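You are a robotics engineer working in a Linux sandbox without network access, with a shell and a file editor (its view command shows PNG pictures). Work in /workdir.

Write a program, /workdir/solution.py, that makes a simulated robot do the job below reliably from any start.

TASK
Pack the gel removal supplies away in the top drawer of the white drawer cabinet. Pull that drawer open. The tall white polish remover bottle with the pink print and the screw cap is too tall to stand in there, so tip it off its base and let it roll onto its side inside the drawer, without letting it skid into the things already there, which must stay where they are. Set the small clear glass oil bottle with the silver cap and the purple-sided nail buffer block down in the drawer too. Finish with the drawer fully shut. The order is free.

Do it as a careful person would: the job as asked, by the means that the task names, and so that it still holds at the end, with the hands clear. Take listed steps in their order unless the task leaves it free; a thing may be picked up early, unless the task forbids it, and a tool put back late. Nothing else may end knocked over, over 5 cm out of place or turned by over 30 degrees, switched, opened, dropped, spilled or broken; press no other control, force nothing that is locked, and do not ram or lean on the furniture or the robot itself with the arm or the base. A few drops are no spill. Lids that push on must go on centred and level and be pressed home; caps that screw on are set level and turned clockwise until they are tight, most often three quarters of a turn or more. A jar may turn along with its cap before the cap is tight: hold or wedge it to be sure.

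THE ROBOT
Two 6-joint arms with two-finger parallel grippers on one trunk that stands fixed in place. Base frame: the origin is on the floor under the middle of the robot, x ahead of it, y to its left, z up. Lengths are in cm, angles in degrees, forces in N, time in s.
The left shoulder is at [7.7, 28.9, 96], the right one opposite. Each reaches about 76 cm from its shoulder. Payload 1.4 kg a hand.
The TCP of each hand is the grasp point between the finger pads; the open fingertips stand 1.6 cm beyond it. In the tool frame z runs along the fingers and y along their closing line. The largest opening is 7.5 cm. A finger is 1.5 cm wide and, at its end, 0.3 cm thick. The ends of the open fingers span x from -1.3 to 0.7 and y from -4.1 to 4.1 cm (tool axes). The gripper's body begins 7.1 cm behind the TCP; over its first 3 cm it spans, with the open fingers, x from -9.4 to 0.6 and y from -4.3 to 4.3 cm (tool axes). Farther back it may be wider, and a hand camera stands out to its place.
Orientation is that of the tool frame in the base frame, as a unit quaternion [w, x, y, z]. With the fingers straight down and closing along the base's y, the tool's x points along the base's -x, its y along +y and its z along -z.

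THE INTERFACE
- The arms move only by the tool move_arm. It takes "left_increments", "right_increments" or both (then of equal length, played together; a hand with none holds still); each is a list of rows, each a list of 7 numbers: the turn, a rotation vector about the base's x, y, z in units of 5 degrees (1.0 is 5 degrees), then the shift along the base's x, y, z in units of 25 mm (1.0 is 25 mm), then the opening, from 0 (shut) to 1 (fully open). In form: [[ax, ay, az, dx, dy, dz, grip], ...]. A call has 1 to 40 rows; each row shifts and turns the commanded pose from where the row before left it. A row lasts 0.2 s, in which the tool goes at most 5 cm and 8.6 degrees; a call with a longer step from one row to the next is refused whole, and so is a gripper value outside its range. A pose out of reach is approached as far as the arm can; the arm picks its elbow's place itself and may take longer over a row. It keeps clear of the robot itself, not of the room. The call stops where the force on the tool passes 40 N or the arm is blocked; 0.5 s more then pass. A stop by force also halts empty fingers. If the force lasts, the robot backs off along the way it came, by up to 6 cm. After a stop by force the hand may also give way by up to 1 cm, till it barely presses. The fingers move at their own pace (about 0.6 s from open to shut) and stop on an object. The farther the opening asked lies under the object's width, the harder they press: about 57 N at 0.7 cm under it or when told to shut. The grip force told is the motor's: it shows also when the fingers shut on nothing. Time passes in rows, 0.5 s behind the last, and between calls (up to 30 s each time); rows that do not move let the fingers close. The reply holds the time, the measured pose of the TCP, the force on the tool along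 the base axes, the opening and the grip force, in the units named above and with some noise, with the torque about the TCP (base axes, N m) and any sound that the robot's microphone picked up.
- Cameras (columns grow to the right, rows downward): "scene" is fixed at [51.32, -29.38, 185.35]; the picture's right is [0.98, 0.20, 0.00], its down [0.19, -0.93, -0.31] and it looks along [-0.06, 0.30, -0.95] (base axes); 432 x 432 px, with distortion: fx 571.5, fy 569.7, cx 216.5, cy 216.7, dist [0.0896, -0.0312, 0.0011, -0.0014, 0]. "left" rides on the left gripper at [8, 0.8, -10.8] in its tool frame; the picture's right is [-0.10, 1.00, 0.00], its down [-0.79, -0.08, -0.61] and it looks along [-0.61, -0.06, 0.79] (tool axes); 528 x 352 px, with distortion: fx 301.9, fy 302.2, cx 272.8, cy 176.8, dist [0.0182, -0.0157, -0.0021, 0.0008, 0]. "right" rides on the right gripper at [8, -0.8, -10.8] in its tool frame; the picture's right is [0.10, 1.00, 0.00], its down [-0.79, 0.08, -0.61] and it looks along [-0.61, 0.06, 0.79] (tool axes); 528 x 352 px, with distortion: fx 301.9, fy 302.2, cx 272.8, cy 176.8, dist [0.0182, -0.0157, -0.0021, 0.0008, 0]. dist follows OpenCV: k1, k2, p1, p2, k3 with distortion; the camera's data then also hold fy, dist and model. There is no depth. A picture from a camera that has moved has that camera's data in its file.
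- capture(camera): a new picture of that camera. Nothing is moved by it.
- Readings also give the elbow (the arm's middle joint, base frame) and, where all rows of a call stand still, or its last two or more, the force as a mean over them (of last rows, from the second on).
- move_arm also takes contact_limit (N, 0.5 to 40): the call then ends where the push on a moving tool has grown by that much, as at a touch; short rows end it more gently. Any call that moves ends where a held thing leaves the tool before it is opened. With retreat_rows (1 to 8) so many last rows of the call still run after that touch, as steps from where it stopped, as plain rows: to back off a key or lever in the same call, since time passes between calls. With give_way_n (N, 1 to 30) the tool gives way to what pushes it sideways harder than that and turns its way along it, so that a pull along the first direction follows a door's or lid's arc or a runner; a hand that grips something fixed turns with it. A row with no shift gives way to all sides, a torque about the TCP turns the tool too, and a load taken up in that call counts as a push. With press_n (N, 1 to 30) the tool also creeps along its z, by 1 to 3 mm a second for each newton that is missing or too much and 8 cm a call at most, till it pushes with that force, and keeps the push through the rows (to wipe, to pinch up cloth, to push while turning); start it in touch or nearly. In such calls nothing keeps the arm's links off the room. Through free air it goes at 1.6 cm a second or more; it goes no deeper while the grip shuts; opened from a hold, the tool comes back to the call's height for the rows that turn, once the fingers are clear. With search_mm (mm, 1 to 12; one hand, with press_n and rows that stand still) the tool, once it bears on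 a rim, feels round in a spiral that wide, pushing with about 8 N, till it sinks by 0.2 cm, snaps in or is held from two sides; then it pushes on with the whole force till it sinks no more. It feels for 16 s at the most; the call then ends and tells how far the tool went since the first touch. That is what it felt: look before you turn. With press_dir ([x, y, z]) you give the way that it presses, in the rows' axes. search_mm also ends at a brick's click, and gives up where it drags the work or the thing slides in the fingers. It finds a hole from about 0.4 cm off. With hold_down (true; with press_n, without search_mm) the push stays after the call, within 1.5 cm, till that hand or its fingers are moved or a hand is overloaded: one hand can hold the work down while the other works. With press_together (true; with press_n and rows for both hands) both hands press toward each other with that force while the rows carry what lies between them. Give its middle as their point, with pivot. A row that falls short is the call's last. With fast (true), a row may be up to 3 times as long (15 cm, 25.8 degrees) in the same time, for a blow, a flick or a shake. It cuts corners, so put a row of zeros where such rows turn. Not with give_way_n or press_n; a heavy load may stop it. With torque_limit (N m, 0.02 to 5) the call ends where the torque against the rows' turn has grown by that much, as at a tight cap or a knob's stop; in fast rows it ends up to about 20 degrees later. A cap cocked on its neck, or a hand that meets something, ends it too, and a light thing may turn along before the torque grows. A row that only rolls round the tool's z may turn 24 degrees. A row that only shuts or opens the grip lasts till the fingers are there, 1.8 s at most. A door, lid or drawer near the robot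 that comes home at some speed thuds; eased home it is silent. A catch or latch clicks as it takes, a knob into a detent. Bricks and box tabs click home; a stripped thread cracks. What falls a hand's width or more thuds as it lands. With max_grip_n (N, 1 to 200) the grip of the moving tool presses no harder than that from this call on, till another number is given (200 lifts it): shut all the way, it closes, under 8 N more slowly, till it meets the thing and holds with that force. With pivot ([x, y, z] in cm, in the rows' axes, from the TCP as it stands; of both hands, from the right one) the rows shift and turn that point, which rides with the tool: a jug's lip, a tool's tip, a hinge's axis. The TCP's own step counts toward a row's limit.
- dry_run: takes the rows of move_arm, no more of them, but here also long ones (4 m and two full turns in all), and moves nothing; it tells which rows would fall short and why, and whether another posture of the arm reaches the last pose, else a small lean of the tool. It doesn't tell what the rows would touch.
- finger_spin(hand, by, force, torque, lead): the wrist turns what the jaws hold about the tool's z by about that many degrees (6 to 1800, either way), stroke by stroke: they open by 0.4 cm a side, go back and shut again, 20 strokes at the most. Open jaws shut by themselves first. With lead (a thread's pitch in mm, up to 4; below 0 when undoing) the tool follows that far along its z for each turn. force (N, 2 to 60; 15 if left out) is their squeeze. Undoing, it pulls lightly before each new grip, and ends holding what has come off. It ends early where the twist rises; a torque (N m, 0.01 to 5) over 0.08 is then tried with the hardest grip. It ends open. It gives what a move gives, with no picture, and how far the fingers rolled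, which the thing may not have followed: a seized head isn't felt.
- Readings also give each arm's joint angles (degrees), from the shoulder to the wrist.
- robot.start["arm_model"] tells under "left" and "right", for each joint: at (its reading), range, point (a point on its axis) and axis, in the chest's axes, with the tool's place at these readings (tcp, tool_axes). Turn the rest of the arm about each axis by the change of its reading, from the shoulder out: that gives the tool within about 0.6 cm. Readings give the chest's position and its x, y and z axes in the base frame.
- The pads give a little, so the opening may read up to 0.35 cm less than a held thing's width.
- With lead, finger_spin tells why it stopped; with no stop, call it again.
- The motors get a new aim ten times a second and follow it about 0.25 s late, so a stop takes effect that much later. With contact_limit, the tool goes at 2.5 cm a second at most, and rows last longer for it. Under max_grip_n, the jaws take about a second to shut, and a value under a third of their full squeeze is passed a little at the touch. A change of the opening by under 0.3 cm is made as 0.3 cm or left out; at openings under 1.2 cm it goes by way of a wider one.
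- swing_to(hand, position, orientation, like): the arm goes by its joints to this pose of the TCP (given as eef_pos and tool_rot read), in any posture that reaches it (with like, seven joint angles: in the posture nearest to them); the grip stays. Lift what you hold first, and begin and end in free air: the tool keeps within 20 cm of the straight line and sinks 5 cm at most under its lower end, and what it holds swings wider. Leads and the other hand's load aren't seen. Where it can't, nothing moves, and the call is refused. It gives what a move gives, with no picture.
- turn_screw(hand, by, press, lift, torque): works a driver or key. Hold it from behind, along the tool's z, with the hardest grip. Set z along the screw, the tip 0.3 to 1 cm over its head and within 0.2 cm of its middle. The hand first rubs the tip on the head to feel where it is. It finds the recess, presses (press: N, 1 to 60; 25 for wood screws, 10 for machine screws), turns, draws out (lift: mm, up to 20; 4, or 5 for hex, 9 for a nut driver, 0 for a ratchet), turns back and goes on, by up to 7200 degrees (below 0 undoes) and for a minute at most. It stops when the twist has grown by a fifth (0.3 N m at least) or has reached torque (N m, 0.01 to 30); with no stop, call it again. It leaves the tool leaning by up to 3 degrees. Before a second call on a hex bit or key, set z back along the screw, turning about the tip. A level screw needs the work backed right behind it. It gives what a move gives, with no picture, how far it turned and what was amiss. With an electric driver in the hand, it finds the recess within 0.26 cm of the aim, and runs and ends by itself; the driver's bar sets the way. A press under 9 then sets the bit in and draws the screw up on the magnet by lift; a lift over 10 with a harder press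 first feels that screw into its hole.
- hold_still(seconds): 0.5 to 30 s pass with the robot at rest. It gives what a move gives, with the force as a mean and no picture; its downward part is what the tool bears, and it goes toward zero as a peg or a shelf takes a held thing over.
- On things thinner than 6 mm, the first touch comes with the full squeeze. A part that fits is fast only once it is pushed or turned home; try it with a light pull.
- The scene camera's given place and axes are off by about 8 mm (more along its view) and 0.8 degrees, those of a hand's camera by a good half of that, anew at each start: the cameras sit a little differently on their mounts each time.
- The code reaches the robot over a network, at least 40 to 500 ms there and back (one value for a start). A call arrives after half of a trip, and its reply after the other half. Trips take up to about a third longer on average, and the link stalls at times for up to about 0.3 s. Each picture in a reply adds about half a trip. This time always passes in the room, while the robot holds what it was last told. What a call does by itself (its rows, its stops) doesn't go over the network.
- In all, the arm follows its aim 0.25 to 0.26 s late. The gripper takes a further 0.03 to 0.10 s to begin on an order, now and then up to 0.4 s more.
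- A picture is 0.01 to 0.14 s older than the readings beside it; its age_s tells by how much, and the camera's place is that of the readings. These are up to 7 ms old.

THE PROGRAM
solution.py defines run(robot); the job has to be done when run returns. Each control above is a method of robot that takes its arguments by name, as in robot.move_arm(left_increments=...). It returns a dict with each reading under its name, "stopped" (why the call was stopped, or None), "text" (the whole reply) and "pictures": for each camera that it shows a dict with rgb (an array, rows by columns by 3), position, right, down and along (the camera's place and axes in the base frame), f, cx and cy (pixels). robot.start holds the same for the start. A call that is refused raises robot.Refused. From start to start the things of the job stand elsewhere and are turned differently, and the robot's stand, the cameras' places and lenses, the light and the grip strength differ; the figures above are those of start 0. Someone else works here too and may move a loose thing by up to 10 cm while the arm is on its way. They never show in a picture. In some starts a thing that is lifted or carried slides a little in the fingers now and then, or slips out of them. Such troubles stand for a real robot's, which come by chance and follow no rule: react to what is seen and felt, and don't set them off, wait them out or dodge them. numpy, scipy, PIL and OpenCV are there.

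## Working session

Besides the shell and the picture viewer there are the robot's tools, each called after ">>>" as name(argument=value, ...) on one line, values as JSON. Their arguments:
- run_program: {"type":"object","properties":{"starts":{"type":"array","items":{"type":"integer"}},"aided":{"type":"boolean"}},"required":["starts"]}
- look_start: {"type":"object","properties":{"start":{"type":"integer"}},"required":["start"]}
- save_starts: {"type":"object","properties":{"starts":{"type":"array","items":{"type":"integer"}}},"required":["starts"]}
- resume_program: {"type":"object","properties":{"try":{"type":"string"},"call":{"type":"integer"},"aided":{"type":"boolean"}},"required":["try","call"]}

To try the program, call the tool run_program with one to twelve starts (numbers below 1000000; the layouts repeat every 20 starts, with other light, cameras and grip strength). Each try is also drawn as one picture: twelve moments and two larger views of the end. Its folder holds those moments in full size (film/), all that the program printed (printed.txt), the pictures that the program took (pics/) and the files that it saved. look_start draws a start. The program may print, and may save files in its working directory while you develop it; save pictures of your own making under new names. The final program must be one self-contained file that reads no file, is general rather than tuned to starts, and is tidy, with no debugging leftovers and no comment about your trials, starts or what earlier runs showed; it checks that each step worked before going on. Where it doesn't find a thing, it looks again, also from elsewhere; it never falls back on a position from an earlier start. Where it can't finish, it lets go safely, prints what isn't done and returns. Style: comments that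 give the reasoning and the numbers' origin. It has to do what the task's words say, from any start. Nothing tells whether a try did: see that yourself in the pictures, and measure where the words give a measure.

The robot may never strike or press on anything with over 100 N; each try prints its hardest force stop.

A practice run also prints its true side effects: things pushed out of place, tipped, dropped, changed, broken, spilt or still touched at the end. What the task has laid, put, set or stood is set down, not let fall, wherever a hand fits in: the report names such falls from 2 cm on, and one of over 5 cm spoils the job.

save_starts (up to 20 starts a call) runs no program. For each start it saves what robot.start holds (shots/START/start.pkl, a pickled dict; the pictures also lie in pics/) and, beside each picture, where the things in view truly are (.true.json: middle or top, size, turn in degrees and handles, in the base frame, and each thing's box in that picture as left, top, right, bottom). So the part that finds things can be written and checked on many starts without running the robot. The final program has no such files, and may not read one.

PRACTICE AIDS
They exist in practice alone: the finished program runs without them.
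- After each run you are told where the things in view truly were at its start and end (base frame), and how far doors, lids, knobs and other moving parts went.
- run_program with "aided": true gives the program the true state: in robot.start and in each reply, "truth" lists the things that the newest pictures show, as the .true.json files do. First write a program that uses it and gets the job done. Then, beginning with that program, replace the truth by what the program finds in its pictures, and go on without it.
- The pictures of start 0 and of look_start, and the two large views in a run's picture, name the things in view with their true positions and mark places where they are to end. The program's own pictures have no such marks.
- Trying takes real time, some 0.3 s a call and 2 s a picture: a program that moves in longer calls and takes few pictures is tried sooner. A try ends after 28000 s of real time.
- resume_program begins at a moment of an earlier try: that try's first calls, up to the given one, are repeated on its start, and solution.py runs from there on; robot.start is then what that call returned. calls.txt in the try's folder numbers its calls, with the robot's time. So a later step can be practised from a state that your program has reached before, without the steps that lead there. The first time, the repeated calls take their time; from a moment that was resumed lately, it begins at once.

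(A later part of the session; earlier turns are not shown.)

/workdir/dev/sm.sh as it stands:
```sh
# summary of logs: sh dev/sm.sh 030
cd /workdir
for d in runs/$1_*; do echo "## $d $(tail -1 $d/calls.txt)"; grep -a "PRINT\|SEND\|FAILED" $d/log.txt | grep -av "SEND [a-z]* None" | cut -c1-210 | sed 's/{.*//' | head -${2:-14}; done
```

```bash
cd /workdir; python dev/chk.py 035 && sh dev/sm.sh 035; grep -h "crept" runs/035_*/log.txt | cut -c1-260
```

```text
035_start61 moved [0. 0. 0.] pol [29.8 11.4] t90 cut [26.9 -6.6] t0 nai [22.   0.8] t0 ang 2
035_start62 moved [0. 0. 0.] pol [30.9  9.2] t90 cut [22.   2.5] t0 nai [27.7 -7.1] t0 ang -4
035_start64 moved [0. 0. 0.] pol [29.8  5.6] t90 cut [36.3 -3.7] t0 nai [27.6 -4.4] t0 ang -7
035_start65 moved [0. 0. 0.] pol [30.4  7.7] t90 cut [25.8  0.4] t0 nai [35.8 -3.4] t0 ang -3
035_start66 moved [0. 0. 0.] pol [30.7 11.1] t90 cut [28.  -5.1] t0 nai [23.2  2.1] t0 ang 11
035_start67 moved [0. 0. 0.] pol [28.7 11. ] t90 cut [32.2 -2.9] t0 nai [22.2  0.9] t0 ang 13
035_start68 moved [0. 0. 0.] pol [30.8  9.5] t90 cut [29.1 -2. ] t0 nai [23.   3.4] t0 ang -4
035_start69 moved [0. 0. 0.] pol [29.9  2.6] t90 cut [20.1  7. ] t0 nai [26. -6.] t0 ang -11
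035_start70 moved [0.  0.1 0. ] pol [31.1 10.1] t90 cut [24.2  0.5] t0 nai [31.9 -4.1] t0 ang 7
035_start71 moved [0. 0. 0.] pol [30.8 10.2] t90 cut [27.6 -5.9] t0 nai [22.6  0.1] t0 ang -12
035_start72 moved [0. 0. 0.] pol [30.  7.] t90 cut [33.5 -1.5] t0 nai [25.9 -5.8] t0 ang 7
035_start75 moved [0. 0. 0.] pol [29.7  6.9] t90 cut [31.  -1.5] t0 nai [25.6 -6.5] t0 ang -18
## runs/035_start61 143 399.4 s move_arm
399 PRINT All three things are in the drawer, and it is shut.
## runs/035_start62 118 308.9 s move_arm
165 PRINT nail buffer: it has been moved
167 == FAILED nail buffer cpu 2 pull 36.7 
309 PRINT All three things are in the drawer, and it is shut.
## runs/035_start64 148 415.8 s move_arm
416 PRINT All three things are in the drawer, and it is shut.
## runs/035_start65 133 390.6 s move_arm
228 PRINT nail buffer: it isn't where it was
232 == FAILED nail buffer cpu 2 pull 37.4 
391 PRINT All three things are in the drawer, and it is shut.
## runs/035_start66 155 404.8 s move_arm
221   SEND right stopped in row 6 (right hand): the held thing left the tool; the commanded pose is now the measured one ['stopped in row 6 (right hand): the held thing left the tool; the commanded pose is now 
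221 PRINT nail buffer: it slipped out of the fingers
223 == FAILED nail buffer cpu 4 pull 35.8 
405 PRINT All three things are in the drawer, and it is shut.
## runs/035_start67 127 351.2 s move_arm
351 PRINT All three things are in the drawer, and it is shut.
## runs/035_start68 156 464.1 s move_arm
296 PRINT nail buffer: it isn't where it was
300 == FAILED nail buffer cpu 3 pull 35.0 
464 PRINT All three things are in the drawer, and it is shut.
## runs/035_start69 141 369.5 s move_arm
370 PRINT All three things are in the drawer, and it is shut.
## runs/035_start70 127 342.6 s move_arm
343 PRINT All three things are in the drawer, and it is shut.
## runs/035_start71 160 413.2 s move_arm
413 PRINT All three things are in the drawer, and it is shut.
## runs/035_start72 156 411.4 s move_arm
411 PRINT All three things are in the drawer, and it is shut.
## runs/035_start75 129 336.9 s move_arm
337 PRINT All three things are in the drawer, and it is shut.
57 crept True ['0.2/9/0.02', '0.0/15/0.1', '-0.1/19/0.19', '-0.2/22/0.23', '-0.5/26/0.59', '-0.8/17/0.88', '-2.0/8/2.08', '-3.2/6/3.22']
383 crept True ['-4.3/10/4.32', '-3.4/11/3.43', '-2.7/11/2.7', '-1.8/9/1.86', '-0.1/2/0.02!']
55 crept True ['0.2/12/0.02', '0.1/18/0.12', '-0.0/16/0.18', '-0.2/22/0.37', '-0.6/18/0.7', '-1.3/12/1.47', '-2.6/6/2.74', '-3.6/7/3.75']
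292 crept True ['-4.7/15/5.09', '-4.0/10/4.46', '-3.3/11/3.72', '-2.4/15/2.86', '-1.8/11/2.29', '-0.8/8/1.23', '0.5/14/-0.0!']
58 crept True ['0.1/11/0.03', '0.0/18/0.13', '-0.0/25/0.19', '-0.1/21/0.23', '-0.3/21/0.37', '-0.7/22/0.75', '-1.2/14/1.33', '-2.4/9/2.53', '-3.3/9/3.44']
398 crept True ['-4.9/9/5.31', '-3.9/15/4.38', '-3.3/15/3.78', '-2.7/14/3.15', '-2.1/17/2.56', '-1.5/12/1.99', '0.4/10/0.06!']
57 crept True ['-0.0/16/0.09', '-0.1/18/0.19', '-0.4/20/0.45', '-0.8/22/0.84', '-1.2/15/1.28', '-2.1/6/2.19', '-2.9/8/3.01', '-3.7/8/3.75']
372 crept True ['-4.4/12/4.78', '-3.7/11/4.06', '-2.9/8/3.25', '-2.1/11/2.46', '-1.2/14/1.55', '0.1/3/0.2', '0.4/20/-0.0!']
52 crept True ['0.2/10/0.03', '0.1/15/0.1', '0.0/25/0.15', '-0.0/23/0.17', '-0.1/26/0.22', '-0.2/22/0.24', '-0.5/29/0.57', '-0.8/23/0.88', '-2.1/10/2.21', '-3.3/9/3.43']
388 crept True ['-4.6/16/4.89', '-4.0/15/4.33', '-3.3/11/3.62', '-2.6/12/2.9', '-1.8/13/2.09', '0.3/8/0.01!']
56 crept True ['0.2/14/0.03', '-0.0/18/0.12', '-0.1/16/0.19', '-0.3/18/0.33', '-0.8/17/0.74', '-1.5/13/1.44', '-2.8/12/2.8', '-3.5/7/3.55']
333 crept True ['-4.2/12/4.27', '-3.4/10/3.55', '-2.7/10/2.8', '-1.8/11/1.95', '-0.1/7/0.1!']
64 crept True ['0.1/8/0.01', '-0.0/16/0.08', '-0.1/18/0.13', '-0.2/20/0.18', '-0.3/26/0.21', '-0.4/25/0.25', '-0.5/28/0.35', '-0.7/25/0.59', '-1.2/17/1.06', '-2.6/8/2.6', '-3.9/4/3.83']
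446 crept True ['-4.6/11/4.72', '-3.7/15/3.89', '-3.1/11/3.25', '-2.3/8/2.49', '-1.1/5/1.35', '0.2/11/0.0!']
74 crept True ['-0.2/3/0.06', '-0.3/16/0.12', '-0.4/27/0.18', '-0.5/16/0.2', '-0.7/26/0.44', '-0.8/23/0.53', '-1.3/20/0.94', '-2.6/9/2.41', '-3.6/7/3.36']
353 crept True ['-4.3/8/4.48', '-3.6/17/3.73', '-2.9/12/3.07', '-2.1/5/2.33', '-1.1/7/1.24', '0.2/5/0.0!']
58 crept True ['0.1/11/0.02', '-0.0/15/0.09', '-0.2/19/0.18', '-0.3/23/0.23', '-0.6/22/0.5', '-1.2/16/1.17', '-2.3/7/2.24', '-3.4/7/3.32']
324 crept True ['-4.5/11/4.69', '-3.6/10/3.84', '-2.9/13/3.05', '-2.2/12/2.39', '-1.6/8/1.82', '0.1/3/0.02!']
55 crept True ['0.1/9/0.0', '-0.0/21/0.09', '-0.1/21/0.17', '-0.2/24/0.22', '-0.3/21/0.25', '-0.7/23/0.65', '-1.5/9/1.45', '-2.7/8/2.69', '-3.6/10/3.66']
398 crept True ['-4.5/12/4.74', '-3.8/16/4.01', '-3.2/17/3.37', '-2.6/14/2.8', '-2.0/14/2.21', '-0.8/4/1.01', '0.2/13/0.0!']
80 crept True ['0.0/9/0.01', '-0.1/13/0.09', '-0.2/18/0.16', '-0.3/22/0.22', '-0.4/23/0.31', '-0.8/19/0.76', '-1.9/13/1.89', '-3.1/7/3.04']
396 crept True ['-4.4/11/4.5', '-3.6/7/3.73', '-2.8/15/2.94', '-2.1/14/2.31', '-0.8/4/0.97', '0.1/12/0.02!']
70 crept True ['0.2/4/0.02', '0.1/6/0.02', '-0.1/9/0.07', '-0.2/13/0.12', '-0.4/14/0.17', '-0.5/18/0.21', '-0.6/19/0.26', '-1.6/15/1.27', '-4.3/7/4.14']
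321 crept True ['-4.3/6/4.57', '-3.6/8/3.81', '-2.7/8/3.04', '-2.0/8/2.27', '0.0/9/-0.0!']
```

View /workdir/runs/035_start75/film.png

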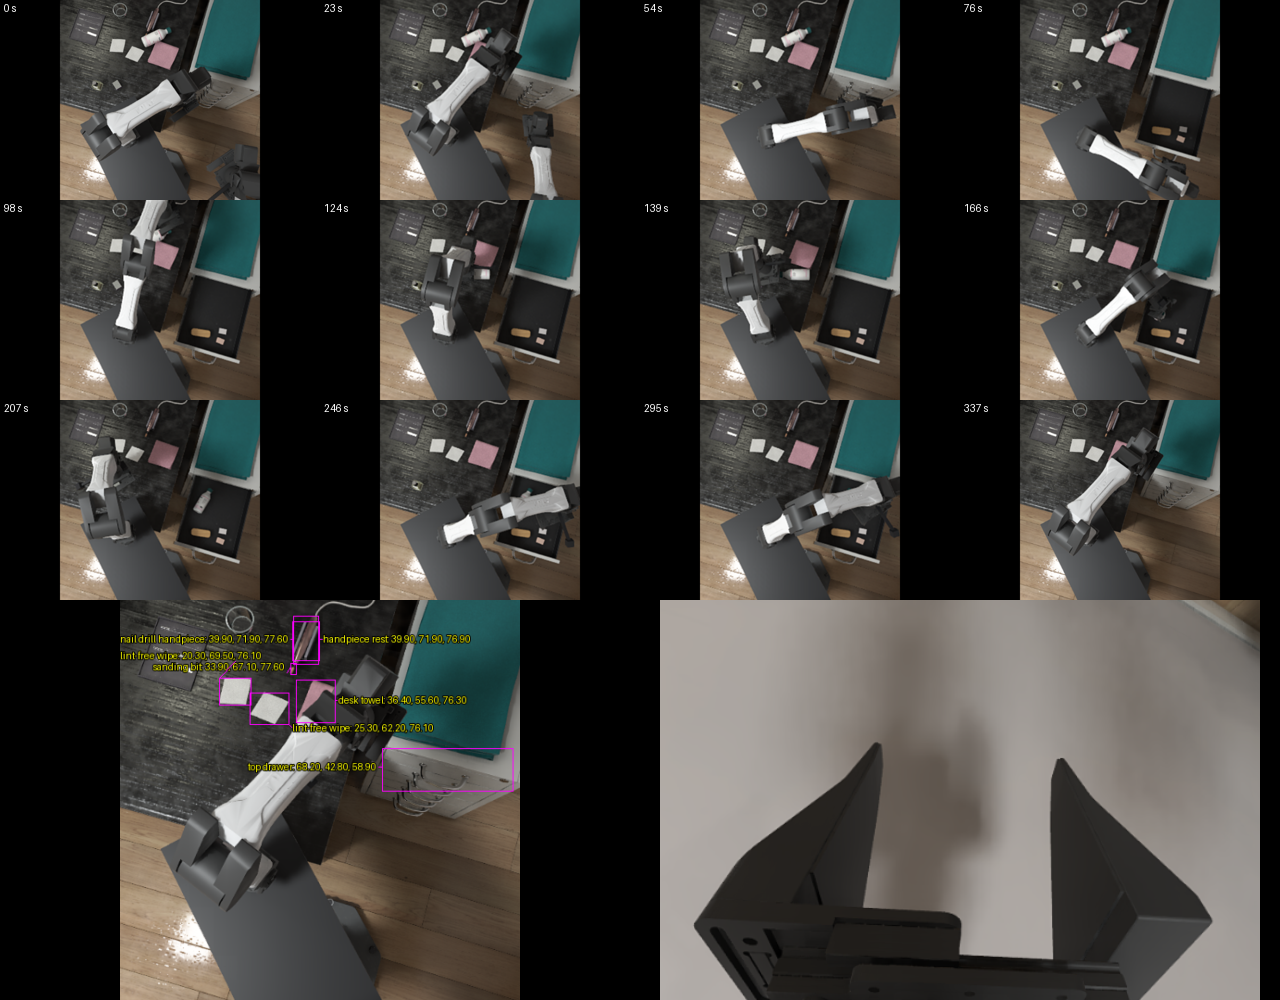

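```bash
cd /workdir && cat src/10_geometry.py src/15_camera.py src/20_arm.py src/30_room.py
```

```text
import collections
import copy
import itertools

import cv2
import numpy as np
from scipy.spatial.transform import Rotation

# --------------------------------------------------------------------------
# Geometry.  Lengths are in cm and angles in degrees throughout.
# --------------------------------------------------------------------------

UP = np.array([0.0, 0.0, 1.0])
HANDS = ("left", "right")


def unit(v):
    v = np.asarray(v, float)
    return v / np.linalg.norm(v, axis=-1, keepdims=True)


def turn(axis, angle):
    """Rotation matrices about the axis 0, 1 or 2 (x, y, z); angle may be an array."""
    a = np.radians(np.asarray(angle, float))
    i, j = (axis + 1) % 3, (axis + 2) % 3
    R = np.zeros(a.shape + (3, 3))
    R[..., axis, axis] = 1
    R[..., i, i] = R[..., j, j] = np.cos(a)
    R[..., j, i] = np.sin(a)
    R[..., i, j] = -np.sin(a)
    return R


def from_rotvec(v):
    return Rotation.from_rotvec(np.array(v, float), degrees=True).as_matrix()


def to_rotvec(R):
    return Rotation.from_matrix(R).as_rotvec(degrees=True)


def apply(R, v):
    """R @ v over stacks of matrices and vectors."""
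    return (R @ np.asarray(v, float)[..., None])[..., 0]


def heading(angle):
    a = np.radians(angle)
    return np.stack([np.cos(a), np.sin(a), np.zeros_like(a)], -1)


def bearing(v):
    return np.degrees(np.arctan2(v[..., 1], v[..., 0]))


def wrap(angle, period=360.0):
    return (angle + period / 2) % period - period / 2


def leaning(tilt, towards, roll=0.0):
    """Tool whose fingers point down, swung by tilt towards a compass bearing.

    Without roll the fingers close along a level line and the camera trails.
    """
    return turn(2, towards) @ turn(1, 180.0 - np.asarray(tilt, float)) @ turn(2, roll)


def grid(*axes):
    """All combinations of the given values, as one flat array per axis."""
    return [g.ravel() for g in np.meshgrid(*[np.asarray(a, float) for a in axes], indexing="ij")]


class View:
    """A picture with its camera: where points show, and what pixels look at."""

    def __init__(self, picture):
        self.rgb = np.asarray(picture["rgb"])
        self.eye = np.array(picture["position"], float)
        self.axes = Rotation.from_matrix(np.c_[picture["right"], picture["down"], picture["along"]]).as_matrix()
        self.focal = np.array([picture["f"], picture.get("fy", picture["f"])], float)
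        self.middle = np.array([picture["cx"], picture["cy"]], float)
        self.dist = np.array(picture.get("dist", np.zeros(5)), float)
        self.clear = np.ones(self.rgb.shape[:2], bool)      # False where the own fingers hide the room

    def moved(self, R, about, shift=0.0):
        """The same picture, had the camera been turned about a point and shifted."""
        view = copy.copy(self)
        view.eye, view.axes = about + R @ (self.eye - about) + shift, R @ self.axes
        return view

    def project(self, points):
        """Pixels of points; those behind the camera or far to its side land well outside the picture."""
        local = (np.asarray(points, float) - self.eye) @ self.axes
        x, y = np.moveaxis(np.clip(local[..., :2] / np.maximum(local[..., 2:], 1e-3), -1.3, 1.3), -1, 0)
        k1, k2, p1, p2, k3 = self.dist
        r2 = np.minimum(x * x + y * y, 1.5)
        gain = 1 + r2 * (k1 + r2 * (k2 + r2 * k3))
        bent = [x * gain + 2 * p1 * x * y + p2 * (r2 + 2 * x * x), y * gain + p1 * (r2 + 2 * y * y) + 2 * p2 * x * y]
        return np.stack(bent, -1) * self.focal + self.middle

    def at_height(self, pixels, z):
        """Where the pixels' rays come down to a height."""
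        pixels = np.asarray(pixels, float)
        flat = ((pixels - self.middle) / self.focal).reshape(-1, 1, 2)
        flat = cv2.undistortPoints(flat, np.eye(3), self.dist).reshape(pixels.shape)
        ray = np.concatenate([flat, np.ones_like(flat[..., :1])], -1) @ self.axes.T
        return self.eye + ray * (z - self.eye[2]) / np.minimum(ray[..., 2:], -1e-3)

    def sample(self, image, pixels):
        """Interpolated values of an image at pixels, 0 outside."""
        flat = np.asarray(pixels, np.float32).reshape(-1, 2)
        rows = np.concatenate([flat, np.zeros((1024 - len(flat) % 1024, 2), np.float32)]).reshape(-1, 1024, 2)
        values = cv2.remap(image, rows, None, cv2.INTER_LINEAR).reshape((-1,) + image.shape[2:])
        return values[:len(flat)].reshape(np.shape(pixels)[:-1] + image.shape[2:])

    def shows(self, pixels):
        return self.sample(self.clear.astype(np.float32), pixels) > 0.99

    def hide(self, points, margin):
        """Mark a convex body's outline, widened by so many pixels, as not showing the room."""
        mask = np.zeros(self.clear.shape, np.uint8)
        hull = cv2.convexHull(self.project(points).round().astype(np.int32))
        cv2.fillConvexPoly(mask, hull, 1)
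        cv2.polylines(mask, [hull], True, 1, 2 * margin + 1)
        self.clear = self.clear & (mask == 0)


# --------------------------------------------------------------------------
# The arms.  Link lengths are those of robot.start["arm_model"].
# --------------------------------------------------------------------------

SHOULDER_Z = 96.0
SHOULDER_OUT = 2.0                          # from the first joint's axis to the second's
UPPER_ARM = 26.4
FOREARM = np.hypot(24.5, 6.0)
FOREARM_KINK = np.degrees(np.arctan2(6.0, 24.5))
WRIST_LINK = 7.4
WRIST_TO_TCP = np.array([4.4, 0.0, 16.63])  # tool axes
FLANGE = turn(1, 90.0)                      # the tool's axes with the arm pointing ahead

# Joints as used here: bearing, shoulder, elbow, wrist pitch, wrist swing, roll.
# They stay 2 degrees or more inside their ranges.  The elbow stays bent, which leaves 0.8 cm of reach
# in hand: a straight arm can't be steered along its length, and reads forces far too high.
LEAST_BEND = 20.0
JOINT_LOW = np.array([-140.0, -86.0, FOREARM_KINK + LEAST_BEND, -86.0, -86.0, -116.0])
JOINT_HIGH = np.array([140.0, 116.0, 173.0, 86.0, 86.0, 116.0])

# A finger's corners in the tool's frame: x, z and how thick it is there.
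FINGER = [(-1.3, 1.6, 0.3), (0.7, 1.6, 0.3), (0.7, -5.2, 2.6), (0.7, -7.1, 2.6), (-9.4, -5.2, 2.6), (-9.4, -7.1, 2.6)]


def finger_bodies(gap):
    """The corners of the two fingers and of the palm (tool frame)."""
    fingers = [[(x, s * (gap / 2 + y), z) for x, z, thick in FINGER for y in (0, thick)] for s in (-1, 1)]
    return [np.array(f) for f in fingers] + [np.stack(grid((-9.4, 0.6), (-6.5, 6.5), (-6.7, -8.0)), -1)]


class Arm:
    """Closed-form kinematics of one arm, over stacks of poses (base frame)."""

    def __init__(self, start, hand):
        self.hand = hand
        self.side = 1.0 if hand == "left" else -1.0
        foot = np.add(start["arm_model"][hand]["point"][0], start["chest position"])
        self.foot = np.array([foot[0], foot[1], SHOULDER_Z])

    def forward(self, q):
        """TCP, tool axes, and the points shoulder, elbow, wrist pitch axis, wrist."""
        q = np.asarray(q, float)
        out = heading(q[..., 0])

        def link(length, from_vertical):
            a = np.radians(from_vertical)[..., None]
            return length * (np.sin(a) * out + np.cos(a) * UP)

        pitch = q[..., 1] + q[..., 2] + q[..., 3]
        shoulder = self.foot + SHOULDER_OUT * out
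        elbow = shoulder + link(UPPER_ARM, q[..., 1])
        knuckle = elbow + link(FOREARM, q[..., 1] + q[..., 2] - FOREARM_KINK)
        wrist = knuckle + link(WRIST_LINK, pitch)
        R = turn(2, q[..., 0]) @ turn(1, pitch - 90) @ turn(2, q[..., 4]) @ turn(0, q[..., 5]) @ FLANGE
        return wrist + R @ WRIST_TO_TCP, R, (shoulder, elbow, knuckle, wrist)

    def inverse(self, p, R):
        """The joints that come nearest to a pose, and how many degrees they have to spare (0: out of reach)."""
        wrist = p - R @ WRIST_TO_TCP - self.foot
        way = bearing(wrist)
        M = turn(2, -way) @ R @ FLANGE.T
        swing = np.degrees(np.arcsin(np.clip(M[..., 1, 0], -1, 1)))
        droop = np.arctan2(-M[..., 2, 0], M[..., 0, 0])
        roll = np.degrees(np.arctan2(-M[..., 1, 2], M[..., 1, 1]))
        x = np.hypot(wrist[..., 0], wrist[..., 1]) - SHOULDER_OUT - WRIST_LINK * np.cos(droop)
        z = wrist[..., 2] + WRIST_LINK * np.sin(droop)
        cosine = (x * x + z * z - UPPER_ARM ** 2 - FOREARM ** 2) / (2 * UPPER_ARM * FOREARM)
        bend = np.arccos(np.clip(cosine, -1, np.cos(np.radians(LEAST_BEND))))
        lift = np.degrees(np.arctan2(x, z) - np.arctan2(FOREARM * np.sin(bend), UPPER_ARM + FOREARM * np.cos(bend)))
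        elbow = np.degrees(bend) + FOREARM_KINK
        pitch = wrap(np.degrees(droop) + 90 - lift - elbow)
        q = np.clip(np.stack(np.broadcast_arrays(way, lift, elbow, pitch, swing, roll), -1), JOINT_LOW, JOINT_HIGH)
        return q, np.minimum(q - JOINT_LOW, JOINT_HIGH - q).min(-1).round(6)

    def balls(self, q, gap):
        """The arm as balls: centres, radii, and how many of the first ones are fingertips.

        The hand's measures are those of the data sheet and of its outline in the cameras.
        """
        p, R, (shoulder, elbow, knuckle, wrist) = self.forward(q)
        tips, hand = [], []
        for s in (-1, 1):
            y = s * gap / 2
            tips += [(x, y + s * 0.2, 1.3, 0.3) for x in (-1.0, 0.4)]
            tips += [(x, y + s * 0.35, 0.0, 0.4) for x in (-2.2, -1.0, 0.3)]
            hand += [(x, y + s * 0.6, -2.0, 0.7) for x in (-3.7, -1.9, 0.0)]
            hand += [(x, y + s * 0.9, -4.3, 1.0) for x in (-6.0, -3.2, -0.3)]
            hand += [(x, y + s * 1.2, -6.4, 1.4) for x in (-8.3, -5.6, -3.0, -0.6)]
        hand += [(x, y, -8.7, 1.6) for x in (-7.9, -4.4, -0.9) for y in (-3.0, 0.0, 3.0)]
        hand += [(-4.4, 0.0, z, 3.1) for z in (-11.5, -14.5, -17.5)]
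        hand += [(x, 0.0, -12.0, 0.7) for x in (0.5, 2.0, 3.5, 5.0, 6.5)]      # the camera's stalk
        hand += [(8.7, 0.8 * self.side, -11.7, 1.9)]                            # the camera
        local = np.array(tips + hand)
        centres = [p[..., None, :] + local[:, :3] @ np.swapaxes(R, -1, -2)]
        radii = list(local[:, 3])
        motor = np.cross(unit(wrist - knuckle), np.cross(UP, heading(np.asarray(q)[..., 0])))
        links = [(wrist + 6.8 * motor, 4.3), (knuckle + 3.0 * motor, 4.0)]
        links += [(knuckle + f * (elbow - knuckle), 4.2) for f in np.linspace(0, 1, 6)]
        links += [(elbow + f * (shoulder - elbow), 4.2) for f in (0.2, 0.4)]
        centres += [c[..., None, :] for c, _ in links]
        radii += [r for _, r in links]
        return np.concatenate(centres, -2), np.array(radii), len(tips)


# --------------------------------------------------------------------------
# The furniture, in the room's frame: the origin is on the floor under the
# middle of the shut top drawer's handle, u runs into the cabinet, v to its
# left.  The measures were taken from pictures of the furniture; where it
# stands is found anew in every run.
# --------------------------------------------------------------------------

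HANDLE_Z = 60.7
FRONT_U = 4.3               # the cabinet's front, behind the handle's bar
CABINET_HALF = 18.0
CABINET_Z = 67.9
GAP_TOP_Z = 65.9            # the dark gap over the top drawer; five more drawers follow
GAP_PITCH = 10.6
GAP_HALF = 15.65            # the gaps beside the drawers
INSIDE_U = 6.0              # the inside of the shut drawer begins here
INSIDE_LENGTH = 44.0
INSIDE_HALF = 14.0
CATCH = 2.0                 # the drawer's catch holds over this much of its way
DRAWER_Z = 56.55
DRAWER_RIM_Z = 64.0
DESK_Z = 76.0
DESK_U = -28.0              # the desk's front edge
DESK_V = 22.8               # its edge beside the cabinet
WALL_V = -56.0

# The robot's plate, shoulders, pedestal and mast (base frame: x, y and z ranges), as dry_run bounds them.
TRUNK = [(-6, 16.3, -42.5, 42.5, 79.6, 90), (1, 14, 24.5, 35.5, 90, 99), (1, 14, -35.5, -24.5, 90, 99),
         (0, 10, -6.5, 6.5, 0, 80), (-5, 1, -3, 3, 90, 150)]


class Box:
    """An upright box, turned by yaw about the vertical (base frame)."""

    def __init__(self, centre, size, yaw=0.0):
        self.centre = np.array(centre, float)
        self.half = np.array(size, float) / 2
        self.yaw = float(yaw)

    def distance(self, points):
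        """Signed distance of points from the box."""
        d = np.abs((points - self.centre) @ turn(2, self.yaw)) - self.half
        return np.sqrt((np.maximum(d, 0) ** 2).sum(-1)) + np.minimum(d.max(-1), 0)

    def corners(self):
        return self.centre + (np.stack(grid(*[(-1, 1)] * 3), -1) * self.half) @ turn(2, self.yaw).T


TRUNK_BOXES = [Box(np.add(t[0::2], t[1::2]) / 2, np.subtract(t[1::2], t[0::2])) for t in TRUNK]


class UnknownRoom:
    """Till the furniture is found, the hands stay about as high as they start."""

    def supports(self):
        return [Box((0, 0, 0), (400, 400, 2 * 90))]

    def obstacles(self, without=()):
        return TRUNK_BOXES


class Room:
    """Where the furniture stands, how far the drawer is out, and what lies about."""

    def __init__(self, origin, yaw):
        self.origin = np.array([origin[0], origin[1], 0.0])
        self.yaw = float(yaw)
        self.pull = 0.0
        self.things = {}        # the things to pack, by name
        self.missing = {}       # those that have to be looked for, with where they last were, if anywhere
        self.contents = []      # boxes round what was in the drawer already

    @property
    def axes(self):
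        return turn(2, self.yaw)

    def to_base(self, points):
        return np.asarray(points, float) @ self.axes.T + self.origin

    def to_room(self, points):
        return (np.asarray(points, float) - self.origin) @ self.axes

    def box(self, *ranges):
        low, high = np.array(ranges[0::2], float), np.array(ranges[1::2], float)
        return Box(self.to_base((low + high) / 2), high - low, self.yaw)

    def supports(self):
        """What things stand on.  Fingertips have to come close to these."""
        return [self.box(DESK_U, 60, DESK_V, 160, 0, DESK_Z),
                self.box(1, 60, DESK_V + 3, 160, 0, DESK_Z + 2.5),      # towel, wipes and drill lie back there
                self.box(INSIDE_U - self.pull, 10, -INSIDE_HALF, INSIDE_HALF, 55.5, DRAWER_Z)]

    def drawer_parts(self):
        front = FRONT_U - self.pull
        return [self.box(front, INSIDE_U - self.pull, -GAP_HALF, GAP_HALF, 55.5, GAP_TOP_Z),
                self.box(front - 4.4, front, -6.3, 6.3, HANDLE_Z - 0.6, HANDLE_Z + 0.8),
                self.box(front, 10, INSIDE_HALF, INSIDE_HALF + 0.6, 55.5, DRAWER_RIM_Z),
                self.box(front, 10, -INSIDE_HALF - 0.6, -INSIDE_HALF, 55.5, DRAWER_RIM_Z)]

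    def fixtures(self):
        return [self.box(FRONT_U, 55, -CABINET_HALF, CABINET_HALF, 0, CABINET_Z),
                self.box(FRONT_U + 2.5, 55, -CABINET_HALF, CABINET_HALF, 0, CABINET_Z + 4),  # with its towels
                self.box(-0.6, FRONT_U, -6.3, 6.3, 0, HANDLE_Z - GAP_PITCH + 1),             # the lower handles
                self.box(-200, 200, WALL_V - 10, WALL_V, 0, 250), *TRUNK_BOXES]

    def obstacles(self, without=()):
        """All but the supports.  without may name things, and "drawer" for all that moves with it."""
        boxes = self.fixtures() + [t.box() for name, t in self.things.items()
                                   if name not in without and not ("drawer" in without and self.in_drawer(t.centre))]
        # What is missing may stand anywhere on the desk.
        boxes += [self.box(DESK_U, 60, DESK_V, 160, 0, DESK_Z + max(SIZE[name])) for name in self.missing]
        return boxes if "drawer" in without else boxes + self.drawer_parts() + self.contents

    def in_drawer(self, point):
        u, v, z = self.to_room(point)
        return abs(v) < INSIDE_HALF and 0 < u + self.pull - INSIDE_U < INSIDE_LENGTH and DRAWER_Z - 2 < z < GAP_TOP_Z

    def slide(self, pull):
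        """The drawer has moved, with all that is in it."""
        for body in self.contents + [t for t in self.things.values() if self.in_drawer(t.centre)]:
            body.centre += (self.pull - pull) * self.axes[:, 0]
        self.pull = pull

    def footing(self):
        """Spots where a thing may rest: on the desk, and on the open drawer's floor clear of its contents."""
        desk = grid(np.arange(DESK_U, 25, 0.8), np.arange(DESK_V, 78, 0.8), [DESK_Z])
        floor = grid(np.arange(INSIDE_U - self.pull + 1, FRONT_U + 2, 0.8), np.arange(-12.8, 13, 0.8), [DRAWER_Z])
        feet = self.to_base(np.c_[desk, floor].T)
        for box in self.contents:
            feet = feet[box.distance(feet) > 0.5]
        return feet

    def lose(self, name, near=None):
        self.things.pop(name, None)
        self.missing[name] = near

    def note(self, thing):
        """Enter a thing as found, resting on the desk or the drawer's floor."""
        ground = DESK_Z if thing.centre[2] > DESK_Z - 4 else DRAWER_Z
        self.things[thing.name] = Thing(thing.name, [*thing.centre[:2], ground + thing.height / 2], thing.axes)
        self.missing.pop(thing.name, None)


# --------------------------------------------------------------------------
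# The things to pack.  A thing's own z runs from its base to its top.
# --------------------------------------------------------------------------

REMOVER, OIL, BUFFER = "polish remover bottle", "oil bottle", "nail buffer"
SIZE = {REMOVER: (4.8, 4.8, 13.6), OIL: (3.5, 3.5, 7.2), BUFFER: (3.6, 2.7, 1.3)}
SYMMETRY = {REMOVER: 1, OIL: 90, BUFFER: 180}       # standing, it looks the same after so many degrees


class Thing:
    """One of the three things: the middle of its bounding box and its own axes (base frame)."""

    def __init__(self, name, centre, axes):
        self.name = name
        self.size = np.array(SIZE[name])
        self.centre = np.array(centre, float)
        self.axes = np.array(axes, float)

    @property
    def lying(self):
        return self.name != BUFFER and self.axes[2, 2] < 0.7

    @property
    def height(self):
        return self.size[np.abs(self.axes[2]).argmax()]

    def box(self):
        standing = np.abs(self.axes[2]).argmax()
        a, b = [i for i in range(3) if i != standing]
        return Box(self.centre, self.size[[a, b, standing]], bearing(self.axes[:, a]))

    def balls(self):
        """Centres (base frame) and radii of balls that cover the thing."""
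        radius = np.hypot(*self.size[:2]) / 2 if self.name != REMOVER else self.size[0] / 2 + 0.3
        reach = max(self.size[2] / 2 - radius / 2, 0)
        along = np.linspace(-reach, reach, 1 + int(2 * reach / radius))
        return self.centre + along[:, None] * self.axes[:, 2], np.full(len(along), radius)
```

```bash
cd /workdir && cat src/50_sight.py src/52_furniture.py src/55_find.py; cat b.sh
```

```text
# --------------------------------------------------------------------------
# Seeing.  Furniture and things are found by moving a model of them until its
# outline lies on the picture's edges and its faces on the right colours.
# --------------------------------------------------------------------------


def blurred(image, sigma):
    return cv2.GaussianBlur(np.asarray(image, np.float32), (0, 0), sigma)


def ramp(x, low, high):
    """From -1 at low to 1 at high."""
    return np.clip(2 * (x - low) / (high - low) - 1, -1, 1)


def tints(rgb):
    """Log ratios of red and of blue to green, with the camera's colour cast taken out.

    The robot, the desk and the cabinet are all neutral, so the commonest tint near neutral is the cast.
    """
    log = np.log(blurred(rgb, 1.0) + 8)
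    red, blue = log[..., 0] - log[..., 1], log[..., 2] - log[..., 1]
    lit = (rgb[..., 1] > 25) & (rgb.max(-1) < 245)
    counts = np.histogram2d(red[lit], blue[lit], 81, [(-0.405, 0.405)] * 2)[0]
    a, b = grid(*[np.linspace(-0.4, 0.4, 81)] * 2)
    cast = (blurred(counts, 2.5).ravel() * np.exp(-(a * a + b * b) / (2 * 0.17 ** 2))).argmax()
    return red - a[cast], blue - b[cast]


class Model:
    """What a picture shows of a body: short pieces of its edges, and spots of colour (own frame)."""

    def __init__(self, step, own=None):
        self.step = step
        self.own = own                          # a colour that ends at the body's outline
        self.edges = np.zeros((0, 4, 3))        # the two ends, and the normals of the faces on either side
        self.sharp = np.zeros(0, bool)          # a crease shows from anywhere, a soft edge only as outline
        self.spots = {}                         # by colour: place, and normal times area

    def line(self, a, b, one, other=None):
        """An edge between two faces, or a line drawn on one."""
        ends = np.linspace(a, b, 1 + max(1, round(np.linalg.norm(np.subtract(b, a)) / self.step)))
        pieces = np.stack(np.broadcast_arrays(ends[:-1], ends[1:], one, one if other is None else other), 1)
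        self.edges = np.concatenate([self.edges, pieces])
        self.sharp = np.r_[self.sharp, [other is None or np.dot(one, other) < 0.5] * len(pieces)]

    def face(self, corners, colour=None):
        """Four corners, anticlockwise as seen from outside.  Returns the normal."""
        a, b, c, d = np.array(corners, float)
        area = np.cross(c - a, d - b) / 2
        if colour:
            counts = [max(1, round(np.linalg.norm(side) / self.step / 1.5)) for side in (b - a, d - a)]
            s, t = (x[:, None] for x in grid(*[(np.arange(n) + 0.5) / n for n in counts]))
            places = (1 - t) * (a + s * (b - a)) + t * (d + s * (c - d))
            spots = np.stack(np.broadcast_arrays(places, area / len(places)), 1)
            self.spots[colour] = np.concatenate([self.spots.get(colour, np.zeros((0, 2, 3))), spots])
        return unit(area)

    def loft(self, rings, colours):
        """A closed body over rings of corners; colours are those of its base, its bands and its top."""
        rings = np.array(rings, float)
        rings = np.concatenate([0 * rings[:1] + rings[0].mean(0), rings, 0 * rings[:1] + rings[-1].mean(0)])
        bands, corners = range(len(rings) - 1), range(rings.shape[1])
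        normals = [[self.face([rings[k, i - 1], rings[k, i], rings[k + 1, i], rings[k + 1, i - 1]], colours[k])
                    for i in corners] for k in bands]
        for k, i in itertools.product(bands[1:], corners):
            if normals[k - 1][i] @ (rings[k + 1, i] - rings[k, i]) < 0:      # a hollow edge is mostly hidden
                self.line(rings[k, i - 1], rings[k, i], normals[k - 1][i], normals[k][i])
            if k < bands[-1]:
                self.line(rings[k, i - 1], rings[k + 1, i - 1], normals[k][i - 1], normals[k][i])


class Sight:
    """A picture, prepared for fitting models.  All its maps run from -1 (no) to 1 (yes), and are 0 where hidden."""

    def __init__(self, view, furniture=False):
        self.view = view
        rgb = blurred(view.rgb, 0.8)
        gy, gx = np.gradient(rgb, axis=(0, 1))
        xx, yy, xy = (gx * gx).sum(-1), (gy * gy).sum(-1), (gx * gy).sum(-1)
        # Contrast counts only up to a little over the grain, so that faint edges weigh as much as harsh ones.
        light = rgb.mean(-1)
        faint = 3 * np.median(xx + yy) + (0.02 * light) ** 2 + 0.5
        crest = (xx + yy + cv2.dilate(xx + yy, np.ones((5, 5), np.uint8))) / 2
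        red, blue = tints(view.rgb)
        if furniture:
            # The folds of the teal towel run beside the cabinet's edges and would be taken for them.
            faint[cv2.dilate(np.uint8(red < -0.2), np.ones((5, 5), np.uint8)) > 0] = np.inf
        neutral = ramp(np.hypot(red, blue), 0.25, 0.1)
        olive = np.maximum(-blue - 2.0 * np.abs(red), 0)
        maps = {"edge": np.stack([yy - xx, -2 * xy], -1) / (crest + faint)[..., None],      # twice the edge's angle
                "teal": ramp(-red, 0.04, 0.3),
                "purple": ramp(np.minimum(np.minimum(blue, 2 * blue - red), 2.5 * red), -0.05, 0.2),
                "olive": ramp(olive - 0.7 * blurred(olive, 30), 0.0, 0.09),     # the lamp's broad glare is olive too
                "neutral": neutral,
                "white": np.minimum(neutral, ramp(light, 45, 105)),
                "grey": np.minimum(np.minimum(neutral, ramp(light, 40, 80)),
                                   ramp(blurred(np.sqrt(xx + yy), 1.0) / (light + 20), 0.08, 0.02)),
                "shown": np.ones_like(light)}
        self.maps = {(key, 0): np.float32((image.T * view.clear.T).T) for key, image in maps.items()}

    def at(self, key, pixels, blur=0):
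        if (key, blur) not in self.maps:
            gain = blur if key == "edge" else 1.0       # blurring dilutes a thin line
            self.maps[key, blur] = gain * blurred(self.maps[key, 0], blur)
        return self.view.sample(np.ascontiguousarray(self.maps[key, blur]), pixels)

    def match(self, model, centre, axes, blur, unseen=0.4):
        """How well a model fits at a stack of poses: the mean answers of its edges and of each colour.

        What is out of sight answers 0, with the weight unseen.
        """
        count = len(centre)
        eye = ((self.view.eye - centre)[:, None] @ axes)[:, 0]

        def mean(pose, pixels, answers, weights, least):
            counted = weights * (unseen + (1 - unseen) * self.at("shown", pixels))
            return np.bincount(pose, weights * answers, count) / (np.bincount(pose, counted, count) + least)

        def pixels_of(points, pose, which):
            return self.view.project((points @ np.swapaxes(axes, 1, 2))[pose, which] + centre[pose])

        start, end, *normals = np.moveaxis(model.edges, 1, 0)
        one, other = (eye @ normal.T > (start * normal).sum(1) for normal in normals)
        pose, which = np.nonzero((one != other) | (one & model.sharp))
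        a, b = pixels_of(start, pose, which), pixels_of(end, pose, which)
        x, y = (b - a).T
        c, s = self.at("edge", (a + b) / 2, blur).T
        length = np.hypot(x, y) + 1e-6
        found = {"edge": mean(pose, (a + b) / 2, (c * (x * x - y * y) + s * 2 * x * y) / length ** 2, length, 1.0)}
        if model.own:
            pixels = pixels_of((start + end) / 2 + 0.35 * unit(sum(normals)), pose, which)
            found["round it"] = mean(pose, pixels, -self.at(model.own, pixels, blur), length * (one != other)[pose, which], 1.0)
        for colour, spots in model.spots.items():
            place, area = np.moveaxis(spots, 1, 0)
            facing = (eye @ area.T - (place * area).sum(1)) / np.linalg.norm(eye, axis=1, keepdims=True)
            pose, which = np.nonzero(facing > 0)
            pixels = pixels_of(place, pose, which)
            # Less than about a square centimetre of a colour says little either way.
            found[colour] = mean(pose, pixels, self.at(colour, pixels, blur), facing[pose, which], 0.7)
        return found

    def score(self, *placed, **options):
        """Edges and colours in one number, 1 at best."""
        found = self.match(*placed, **options)
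        edge = found.pop("edge")
        return 0.65 * edge + 0.35 * np.mean(list(found.values()), 0) if found else edge


def evolve(score, guess, spread, blur):
    """The parameters x near a guess that give the best score(x, blur), and that score.

    A cloud of tries follows its best members and takes their shape, while the picture goes from
    blurred to sharp.  x is expected within about spread of the guess; farther off it has to fit better to win.
    """
    rng = np.random.default_rng(0)
    mean, shape = np.zeros(len(guess)), np.eye(len(guess))
    x = np.concatenate([[mean], rng.normal(size=(300, len(guess)))])
    weights = np.log(20.5 / np.arange(1, 21))
    weights /= weights.sum()
    for blur in np.repeat(np.geomspace(blur, 1.2, 5).round(1), 4):
        value = score(guess + x * spread, blur) - 0.003 * (x * x).sum(1)
        elite = x[np.argsort(-value)[:20]]
        shape = 0.2 * shape + 0.8 * ((elite - mean).T * weights) @ (elite - mean) + 1e-5 * np.eye(len(guess))
        mean = weights @ elite
        x = np.concatenate([elite[:1], rng.multivariate_normal(mean, shape, 160)])
    return guess + elite[0] * spread, value.max()


def search(score, seeds, spread, blur, count=3):
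    """As evolve, from the best few of many seeds that lie well apart."""
    values = np.concatenate([score(part, blur) for part in np.array_split(seeds, 1 + len(seeds) // 2000)])
    least, fits = min(values.max(), 0.6 * values.max()), []
    while len(fits) < count and values.max() >= least:
        guess = seeds[values.argmax()]
        fits.append(evolve(score, guess, spread, blur))
        values[np.linalg.norm((seeds - guess) / spread, axis=1) < 3.0] = -np.inf
    return max(fits, key=lambda fit: fit[1])


def find_mount(view, gap):
    """How far a hand's camera (given in the tool's frame) sits off its place, from its own fingers; and the score."""
    # One finger's outline: x, thickness and z.  Traced in the pictures of many mountings, whose errors average out.
    outline = [(-3.93, 0, -3.2), (-0.95, 0, 1.2), (0.6, 0.14, 1.77), (0.6, 0.8, -1.2),
               (0.6, 2.35, -5.0), (0.6, 2.35, -6.26), (-1.5, 2.45, -6.26)]
    model, sight = Model(0.5), Sight(view)
    for side, (a, b) in itertools.product((-1, 1), zip(outline, outline[1:])):
        model.line(*(np.add([a, b], (0, gap / 2, 0)) * (1, side, 1)), (1, 0, 0))
    across = np.arange(-1.2, 1.21, 0.12)
    x, value = search(lambda x, blur: sight.score(model, -x @ view.axes.T, turn(2, 0 * x[:, 0]), blur),
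                      np.stack(grid(across, across, np.arange(-2, 2.1, 0.25)), -1), (0.1, 0.1, 0.2), 2.5)
    return view.axes @ x, value


# --------------------------------------------------------------------------
# Finding the furniture (models in the room's frame).
# --------------------------------------------------------------------------

OUT, LEFT = np.array([-1.0, 0.0, 0.0]), np.array([0.0, 1.0, 0.0])


def level(u0, u1, v0, v1, z):
    return [(u0, v0, z), (u1, v0, z), (u1, v1, z), (u0, v1, z)]


def add_bar(model, z):
    """A handle's bowed bar.  Its chrome shows edges about 0.4 cm from its middle."""
    ring = 0.38 * heading(np.arange(22.5, 360, 45))[:, [1, 2, 0]]
    model.loft([ring + (u, v, z) for u, v in ((0.7, -4.3), (0.0, -1.5), (0.0, 1.5), (0.7, 4.3))], [None] * 5)


def cabinet_model(gaps, low):
    """The cabinet from its towel down to a height, with so many of the gaps over its drawers."""
    model = Model(2.0)
    if gaps < 2:
        # Few edges need the colours' help.  The whole front does better without, for it is seen from
        # low down, where the towel looks pale and would pull the fit off.
        model.face(level(7.5, 48, -7.5, 15.5, CABINET_Z + 2), "teal")
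        model.face(level(FRONT_U + 0.5, 40, -17, -10.5, CABINET_Z), "white")
        model.face(level(FRONT_U, 6.0, -17, 17, CABINET_Z), "white")
        model.face(np.c_[[FRONT_U] * 4, (17.5, -17.5, -17.5, 17.5), (low, low, CABINET_Z, CABINET_Z)], "white")
    model.line((FRONT_U, -CABINET_HALF, CABINET_Z), (FRONT_U, CABINET_HALF, CABINET_Z), OUT, UP)
    for z in GAP_TOP_Z - GAP_PITCH * np.arange(gaps):
        model.line((FRONT_U, -GAP_HALF, z), (FRONT_U, GAP_HALF, z), OUT)
    for z in HANDLE_Z - GAP_PITCH * np.arange(1, gaps - 1):
        add_bar(model, z)
    for side in (-1, 1):
        corner = np.array([FRONT_U, side * CABINET_HALF, CABINET_Z])
        model.line(corner, corner - 30 * OUT, side * LEFT, UP)
        model.line(corner, (FRONT_U, corner[1], low), side * LEFT, OUT)
        if gaps > 1:
            model.line((FRONT_U, side * GAP_HALF, GAP_TOP_Z), (FRONT_U, side * GAP_HALF, low), OUT)
    return model


def drawer_model(shut):
    """The top drawer's handle; and its front, where that stands out."""
    model = Model(1.0)
    add_bar(model, HANDLE_Z)
    if not shut:
        model.loft([level(FRONT_U, INSIDE_U - 0.1, -15.5, 15.5, z) for z in (55.5, GAP_TOP_Z - 0.1)], [None, None, "white"])
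    return model


def find_room(sight):
    """The room's frame from a wide picture, good to about 3 cm; and the score."""
    model = cabinet_model(0, 30.0)
    model.face(level(DESK_U, 20, DESK_V, 50, DESK_Z), "neutral")
    model.line((DESK_U, DESK_V, DESK_Z), (DESK_U, 70, DESK_Z), OUT, UP)
    model.line((DESK_U, DESK_V, DESK_Z), (30, DESK_V, DESK_Z), -LEFT, UP)
    # Wherever the cabinet stands, its towel covers the middle of the teal in the picture.
    teal = (sight.maps["teal", 0] > 0.8).astype(np.uint8)
    rows, columns = np.nonzero(cv2.erode(teal, np.ones((15, 15), np.uint8)))
    if not len(rows):
        return None, 0.0
    middle = sight.view.at_height([np.median(columns), np.median(rows)], CABINET_Z + 2) * [1, 1, 0]
    u, v, yaw = grid(range(8, 41, 3), range(-6, 16, 3), range(-100, 101, 8))        # it faces the robot, more or less
    (x, y, _, yaw), value = search(lambda x, blur: sight.score(model, x[:, :3], turn(2, x[:, 3]), blur, unseen=0.7),
                                   np.c_[middle - apply(turn(2, yaw), np.c_[u, v, 0 * u]), yaw], (2.5, 2.5, 1.5, 4.0), 6.0)
    return Room((x, y), yaw), value


class Seen:
    """How the cabinet shows against where it is thought to be: turned about one of its points, and shifted.

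    The point is sought within reach, the roll about the line of sight within rolls, and the drawer at pulls.
    """

    def __init__(self, view, room, about, reach, rolls=(0,), pulls=None, tilt=1.0):
        pulls = [room.pull] if pulls is None else pulls
        shut = max(pulls) < 5
        sight, about = Sight(view, furniture=True), room.to_base(about)
        cabinet = cabinet_model(5, 20.0) if shut else cabinet_model(1, GAP_TOP_Z)
        drawer = drawer_model(shut)

        def score(x, blur):
            R = from_rotvec(x[:, 3:6] @ view.axes.T)
            origin, axes = about + x[:, :3] @ view.axes.T + R @ (room.origin - about), R @ room.axes
            share = 0.2 if shut else 0.5
            return ((1 - share) * sight.score(cabinet, origin, axes, blur, unseen=0.2)
                    + share * sight.score(drawer, origin - x[:, 6:] * axes[:, :, 0], axes, blur))

        step = 4.0 * np.linalg.norm(about - view.eye) / view.focal[0]       # four pixels
        across = np.arange(-reach, reach + step, step)
        seeds = np.stack(grid(across, across, np.array([-0.4, 0, 0.4]) * reach, [0], [0], rolls, pulls), -1)
        spread = (step, step, 0.2 * reach + 0.2, tilt, tilt, 0.7 * tilt, 0.5 if len(pulls) > 1 else 1e-3)
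        x, self.score = search(score, seeds, spread, 3.0)
        self.about, self.shift, self.pull = about, view.axes @ x[:3], x[6]
        self.turn = from_rotvec(view.axes @ x[3:6])

    def undo(self, point):
        """Where a point that goes with the camera lies, if the cabinet stands as thought."""
        return self.about + (point - self.about - self.shift) @ self.turn

    def righted(self, view):
        """The picture with its camera put where the cabinet says it was."""
        return view.moved(self.turn.T, self.about + self.shift, -self.shift)


# --------------------------------------------------------------------------
# Finding the three things.  Their profiles were traced in close pictures.
# --------------------------------------------------------------------------


def circle(radius, z, corners=16):
    return radius * heading(np.arange(corners) * 360 / corners) + z * UP


def oblong(a, b, z, bevel=0.0):
    """The corners of a level rectangle with half sides a and b."""
    half = [(a, b - bevel), (a - bevel, b), (bevel - a, b), (-a, b - bevel)] if bevel else [(a, b), (-a, b)]
    return np.array([(s * x, s * y, z) for s in (1, -1) for x, y in half])


def thing_model(name):
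    model = Model(1.0) if name == REMOVER else Model(0.6, "olive" if name == OIL else "grey")
    base = -SIZE[name][2] / 2
    if name == REMOVER:
        profile = [(2.1, 0.0), (2.42, 0.5), (2.42, 9.0), (2.1, 9.9), (1.1, 11.1), (1.1, 11.8), (1.4, 11.8), (1.4, 13.6)]
        model.loft([circle(r, base + z) for r, z in profile], ["white"] * 4 + [None] * 3 + ["teal"] * 2)
    elif name == OIL:
        profile = [(1.75, 0.0), (1.75, 3.7), (1.4, 4.25)]
        model.loft([oblong(r, r, base + z, 0.35) for r, z in profile], ["olive", "olive", "olive", None])
        model.loft([circle(0.85, base + z, 12) for z in (4.4, 7.2)], [None, "neutral", "neutral"])
    else:
        model.loft([oblong(1.8, 1.35, z) for z in (base, -base)], ["grey", "purple", "grey"])
    return model


MODELS = {name: thing_model(name) for name in SIZE}
# How each can rest, with the bearings that look different; and a point on it whose colour gives it away.
RESTS = {REMOVER: [(np.eye(3), range(1)), (turn(1, 90), range(0, 360, 12))],
         OIL: [(np.eye(3), range(0, 90, 30)), (turn(1, 90), range(0, 360, 30))],
         BUFFER: [(np.eye(3), range(0, 180, 20)), (turn(0, 90), range(0, 180, 20)), (turn(1, 90), range(0, 180, 20))]}
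# False fits stay under these scores; true ones, of things in plain sight, are 0.1 to 0.3 higher.
SURE = {REMOVER: 0.43, OIL: 0.35, BUFFER: 0.38}
FLOOR_CELL = 0.25
MARKS = {REMOVER: ((0, 0, 6.0), "teal"), OIL: ((0, 0, -1.8), "olive"), BUFFER: ((0, 0, 0.3), "grey")}


def find_thing(sight, name, feet):
    """The best fit of a thing that rests, in whichever way, over one of these spots; and the score."""
    best = None, 0.0
    mark, colour = MARKS[name]
    for odd, (rest, bearings) in enumerate(RESTS[name]):
        def placed(x):
            return x[:, :3], turn(0, x[:, 3]) @ turn(1, x[:, 4]) @ turn(2, x[:, 5]) @ rest

        spot, way = grid(range(len(feet)), bearings)
        seeds = np.c_[feet[spot.astype(int)] + UP * (np.abs(rest[2]) @ SIZE[name]) / 2, 0 * way, 0 * way, way]
        pixels = sight.view.project(seeds[:, :3] + placed(seeds)[1] @ mark)
        likely = np.where(sight.view.shows(pixels), sight.at(colour, pixels, 1.5), -1)
        seeds = seeds[np.argsort(-likely)[:min(6000, (likely > -0.8).sum())]]
        if not len(seeds):
            continue
        scale = sight.view.focal[0] / np.linalg.norm(seeds[:, :3] - sight.view.eye, axis=1).min()      # pixels per cm
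        # The camera's own height and lean are a little uncertain, so the thing's are left as free.
        x, value = search(lambda x, blur: sight.score(MODELS[name], *placed(x), blur), seeds,
                          (0.7, 0.7, 0.6, 1.5, 1.5, 10.0), np.clip(0.3 * scale, 1.5, 5.0).round(1), 4)
        # Standing on its base is the likeliest, so another way has to fit clearly better.
        value -= 0.04 * bool(odd)
        if value > best[1] and np.abs(seeds[:, 2] - x[2]).min() < 2.8:
            best = Thing(name, x[:3], turn(2, x[5]) @ rest), value
    return best


def share_in_sight(view, thing):
    return view.shows(view.project(thing.centre + MODELS[thing.name].edges[:, 0] @ thing.axes.T)).mean()


def find_contents(view, room):
    """Boxes round whatever else stands out from the open drawer's dark floor; and where the floor was in sight."""
    view, cell = copy.copy(view), FLOOR_CELL
    for body in room.drawer_parts()[0], room.box(FRONT_U, 30, -CABINET_HALF, CABINET_HALF, GAP_TOP_Z, CABINET_Z):
        view.hide(body.corners(), 6)
    for thing in room.things.values():
        view.hide(thing.box().corners(), 8)
    us = np.arange(INSIDE_U + 1, INSIDE_U + INSIDE_LENGTH, cell) - room.pull
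    vs = np.arange(0.5 - INSIDE_HALF, INSIDE_HALF - 0.5, cell)
    floor = np.stack(grid(us, vs, [DRAWER_Z + 2.0]), -1).reshape(len(us), len(vs), 3)
    pixels = view.project(room.to_base(floor))
    shown = view.shows(pixels) & (floor[..., 0] < FRONT_U - 1)
    if not shown.any():
        return [], shown
    light = view.sample(blurred(view.rgb.max(-1), 1.0), pixels)
    # The floor's stains are up to 1.6 times as light as the floor; the things are at least twice as light.
    bright = np.uint8(shown & (light > 1.6 * np.median(light[shown]) + 15))
    boxes = []
    for outline in cv2.findContours(bright, cv2.RETR_EXTERNAL, cv2.CHAIN_APPROX_SIMPLE)[0]:
        if cv2.contourArea(outline) * cell ** 2 > 2.0:
            (v, u), (wide, long), angle = cv2.minAreaRect(outline)
            # A single picture tells no height; the tallest of them, the brush, is 3.5 cm high.
            middle = room.to_base([us[0] + u * cell, vs[0] + v * cell, DRAWER_Z + 1.75])
            boxes.append(Box(middle, (long * cell + 0.4, wide * cell + 0.4, 3.5), room.yaw - angle))
    return boxes, shown
cd /workdir; cat src/[1-7]*.py "$@" > solution.py; python -m pyflakes solution.py 2>/dev/null; python -c "import solution"
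```

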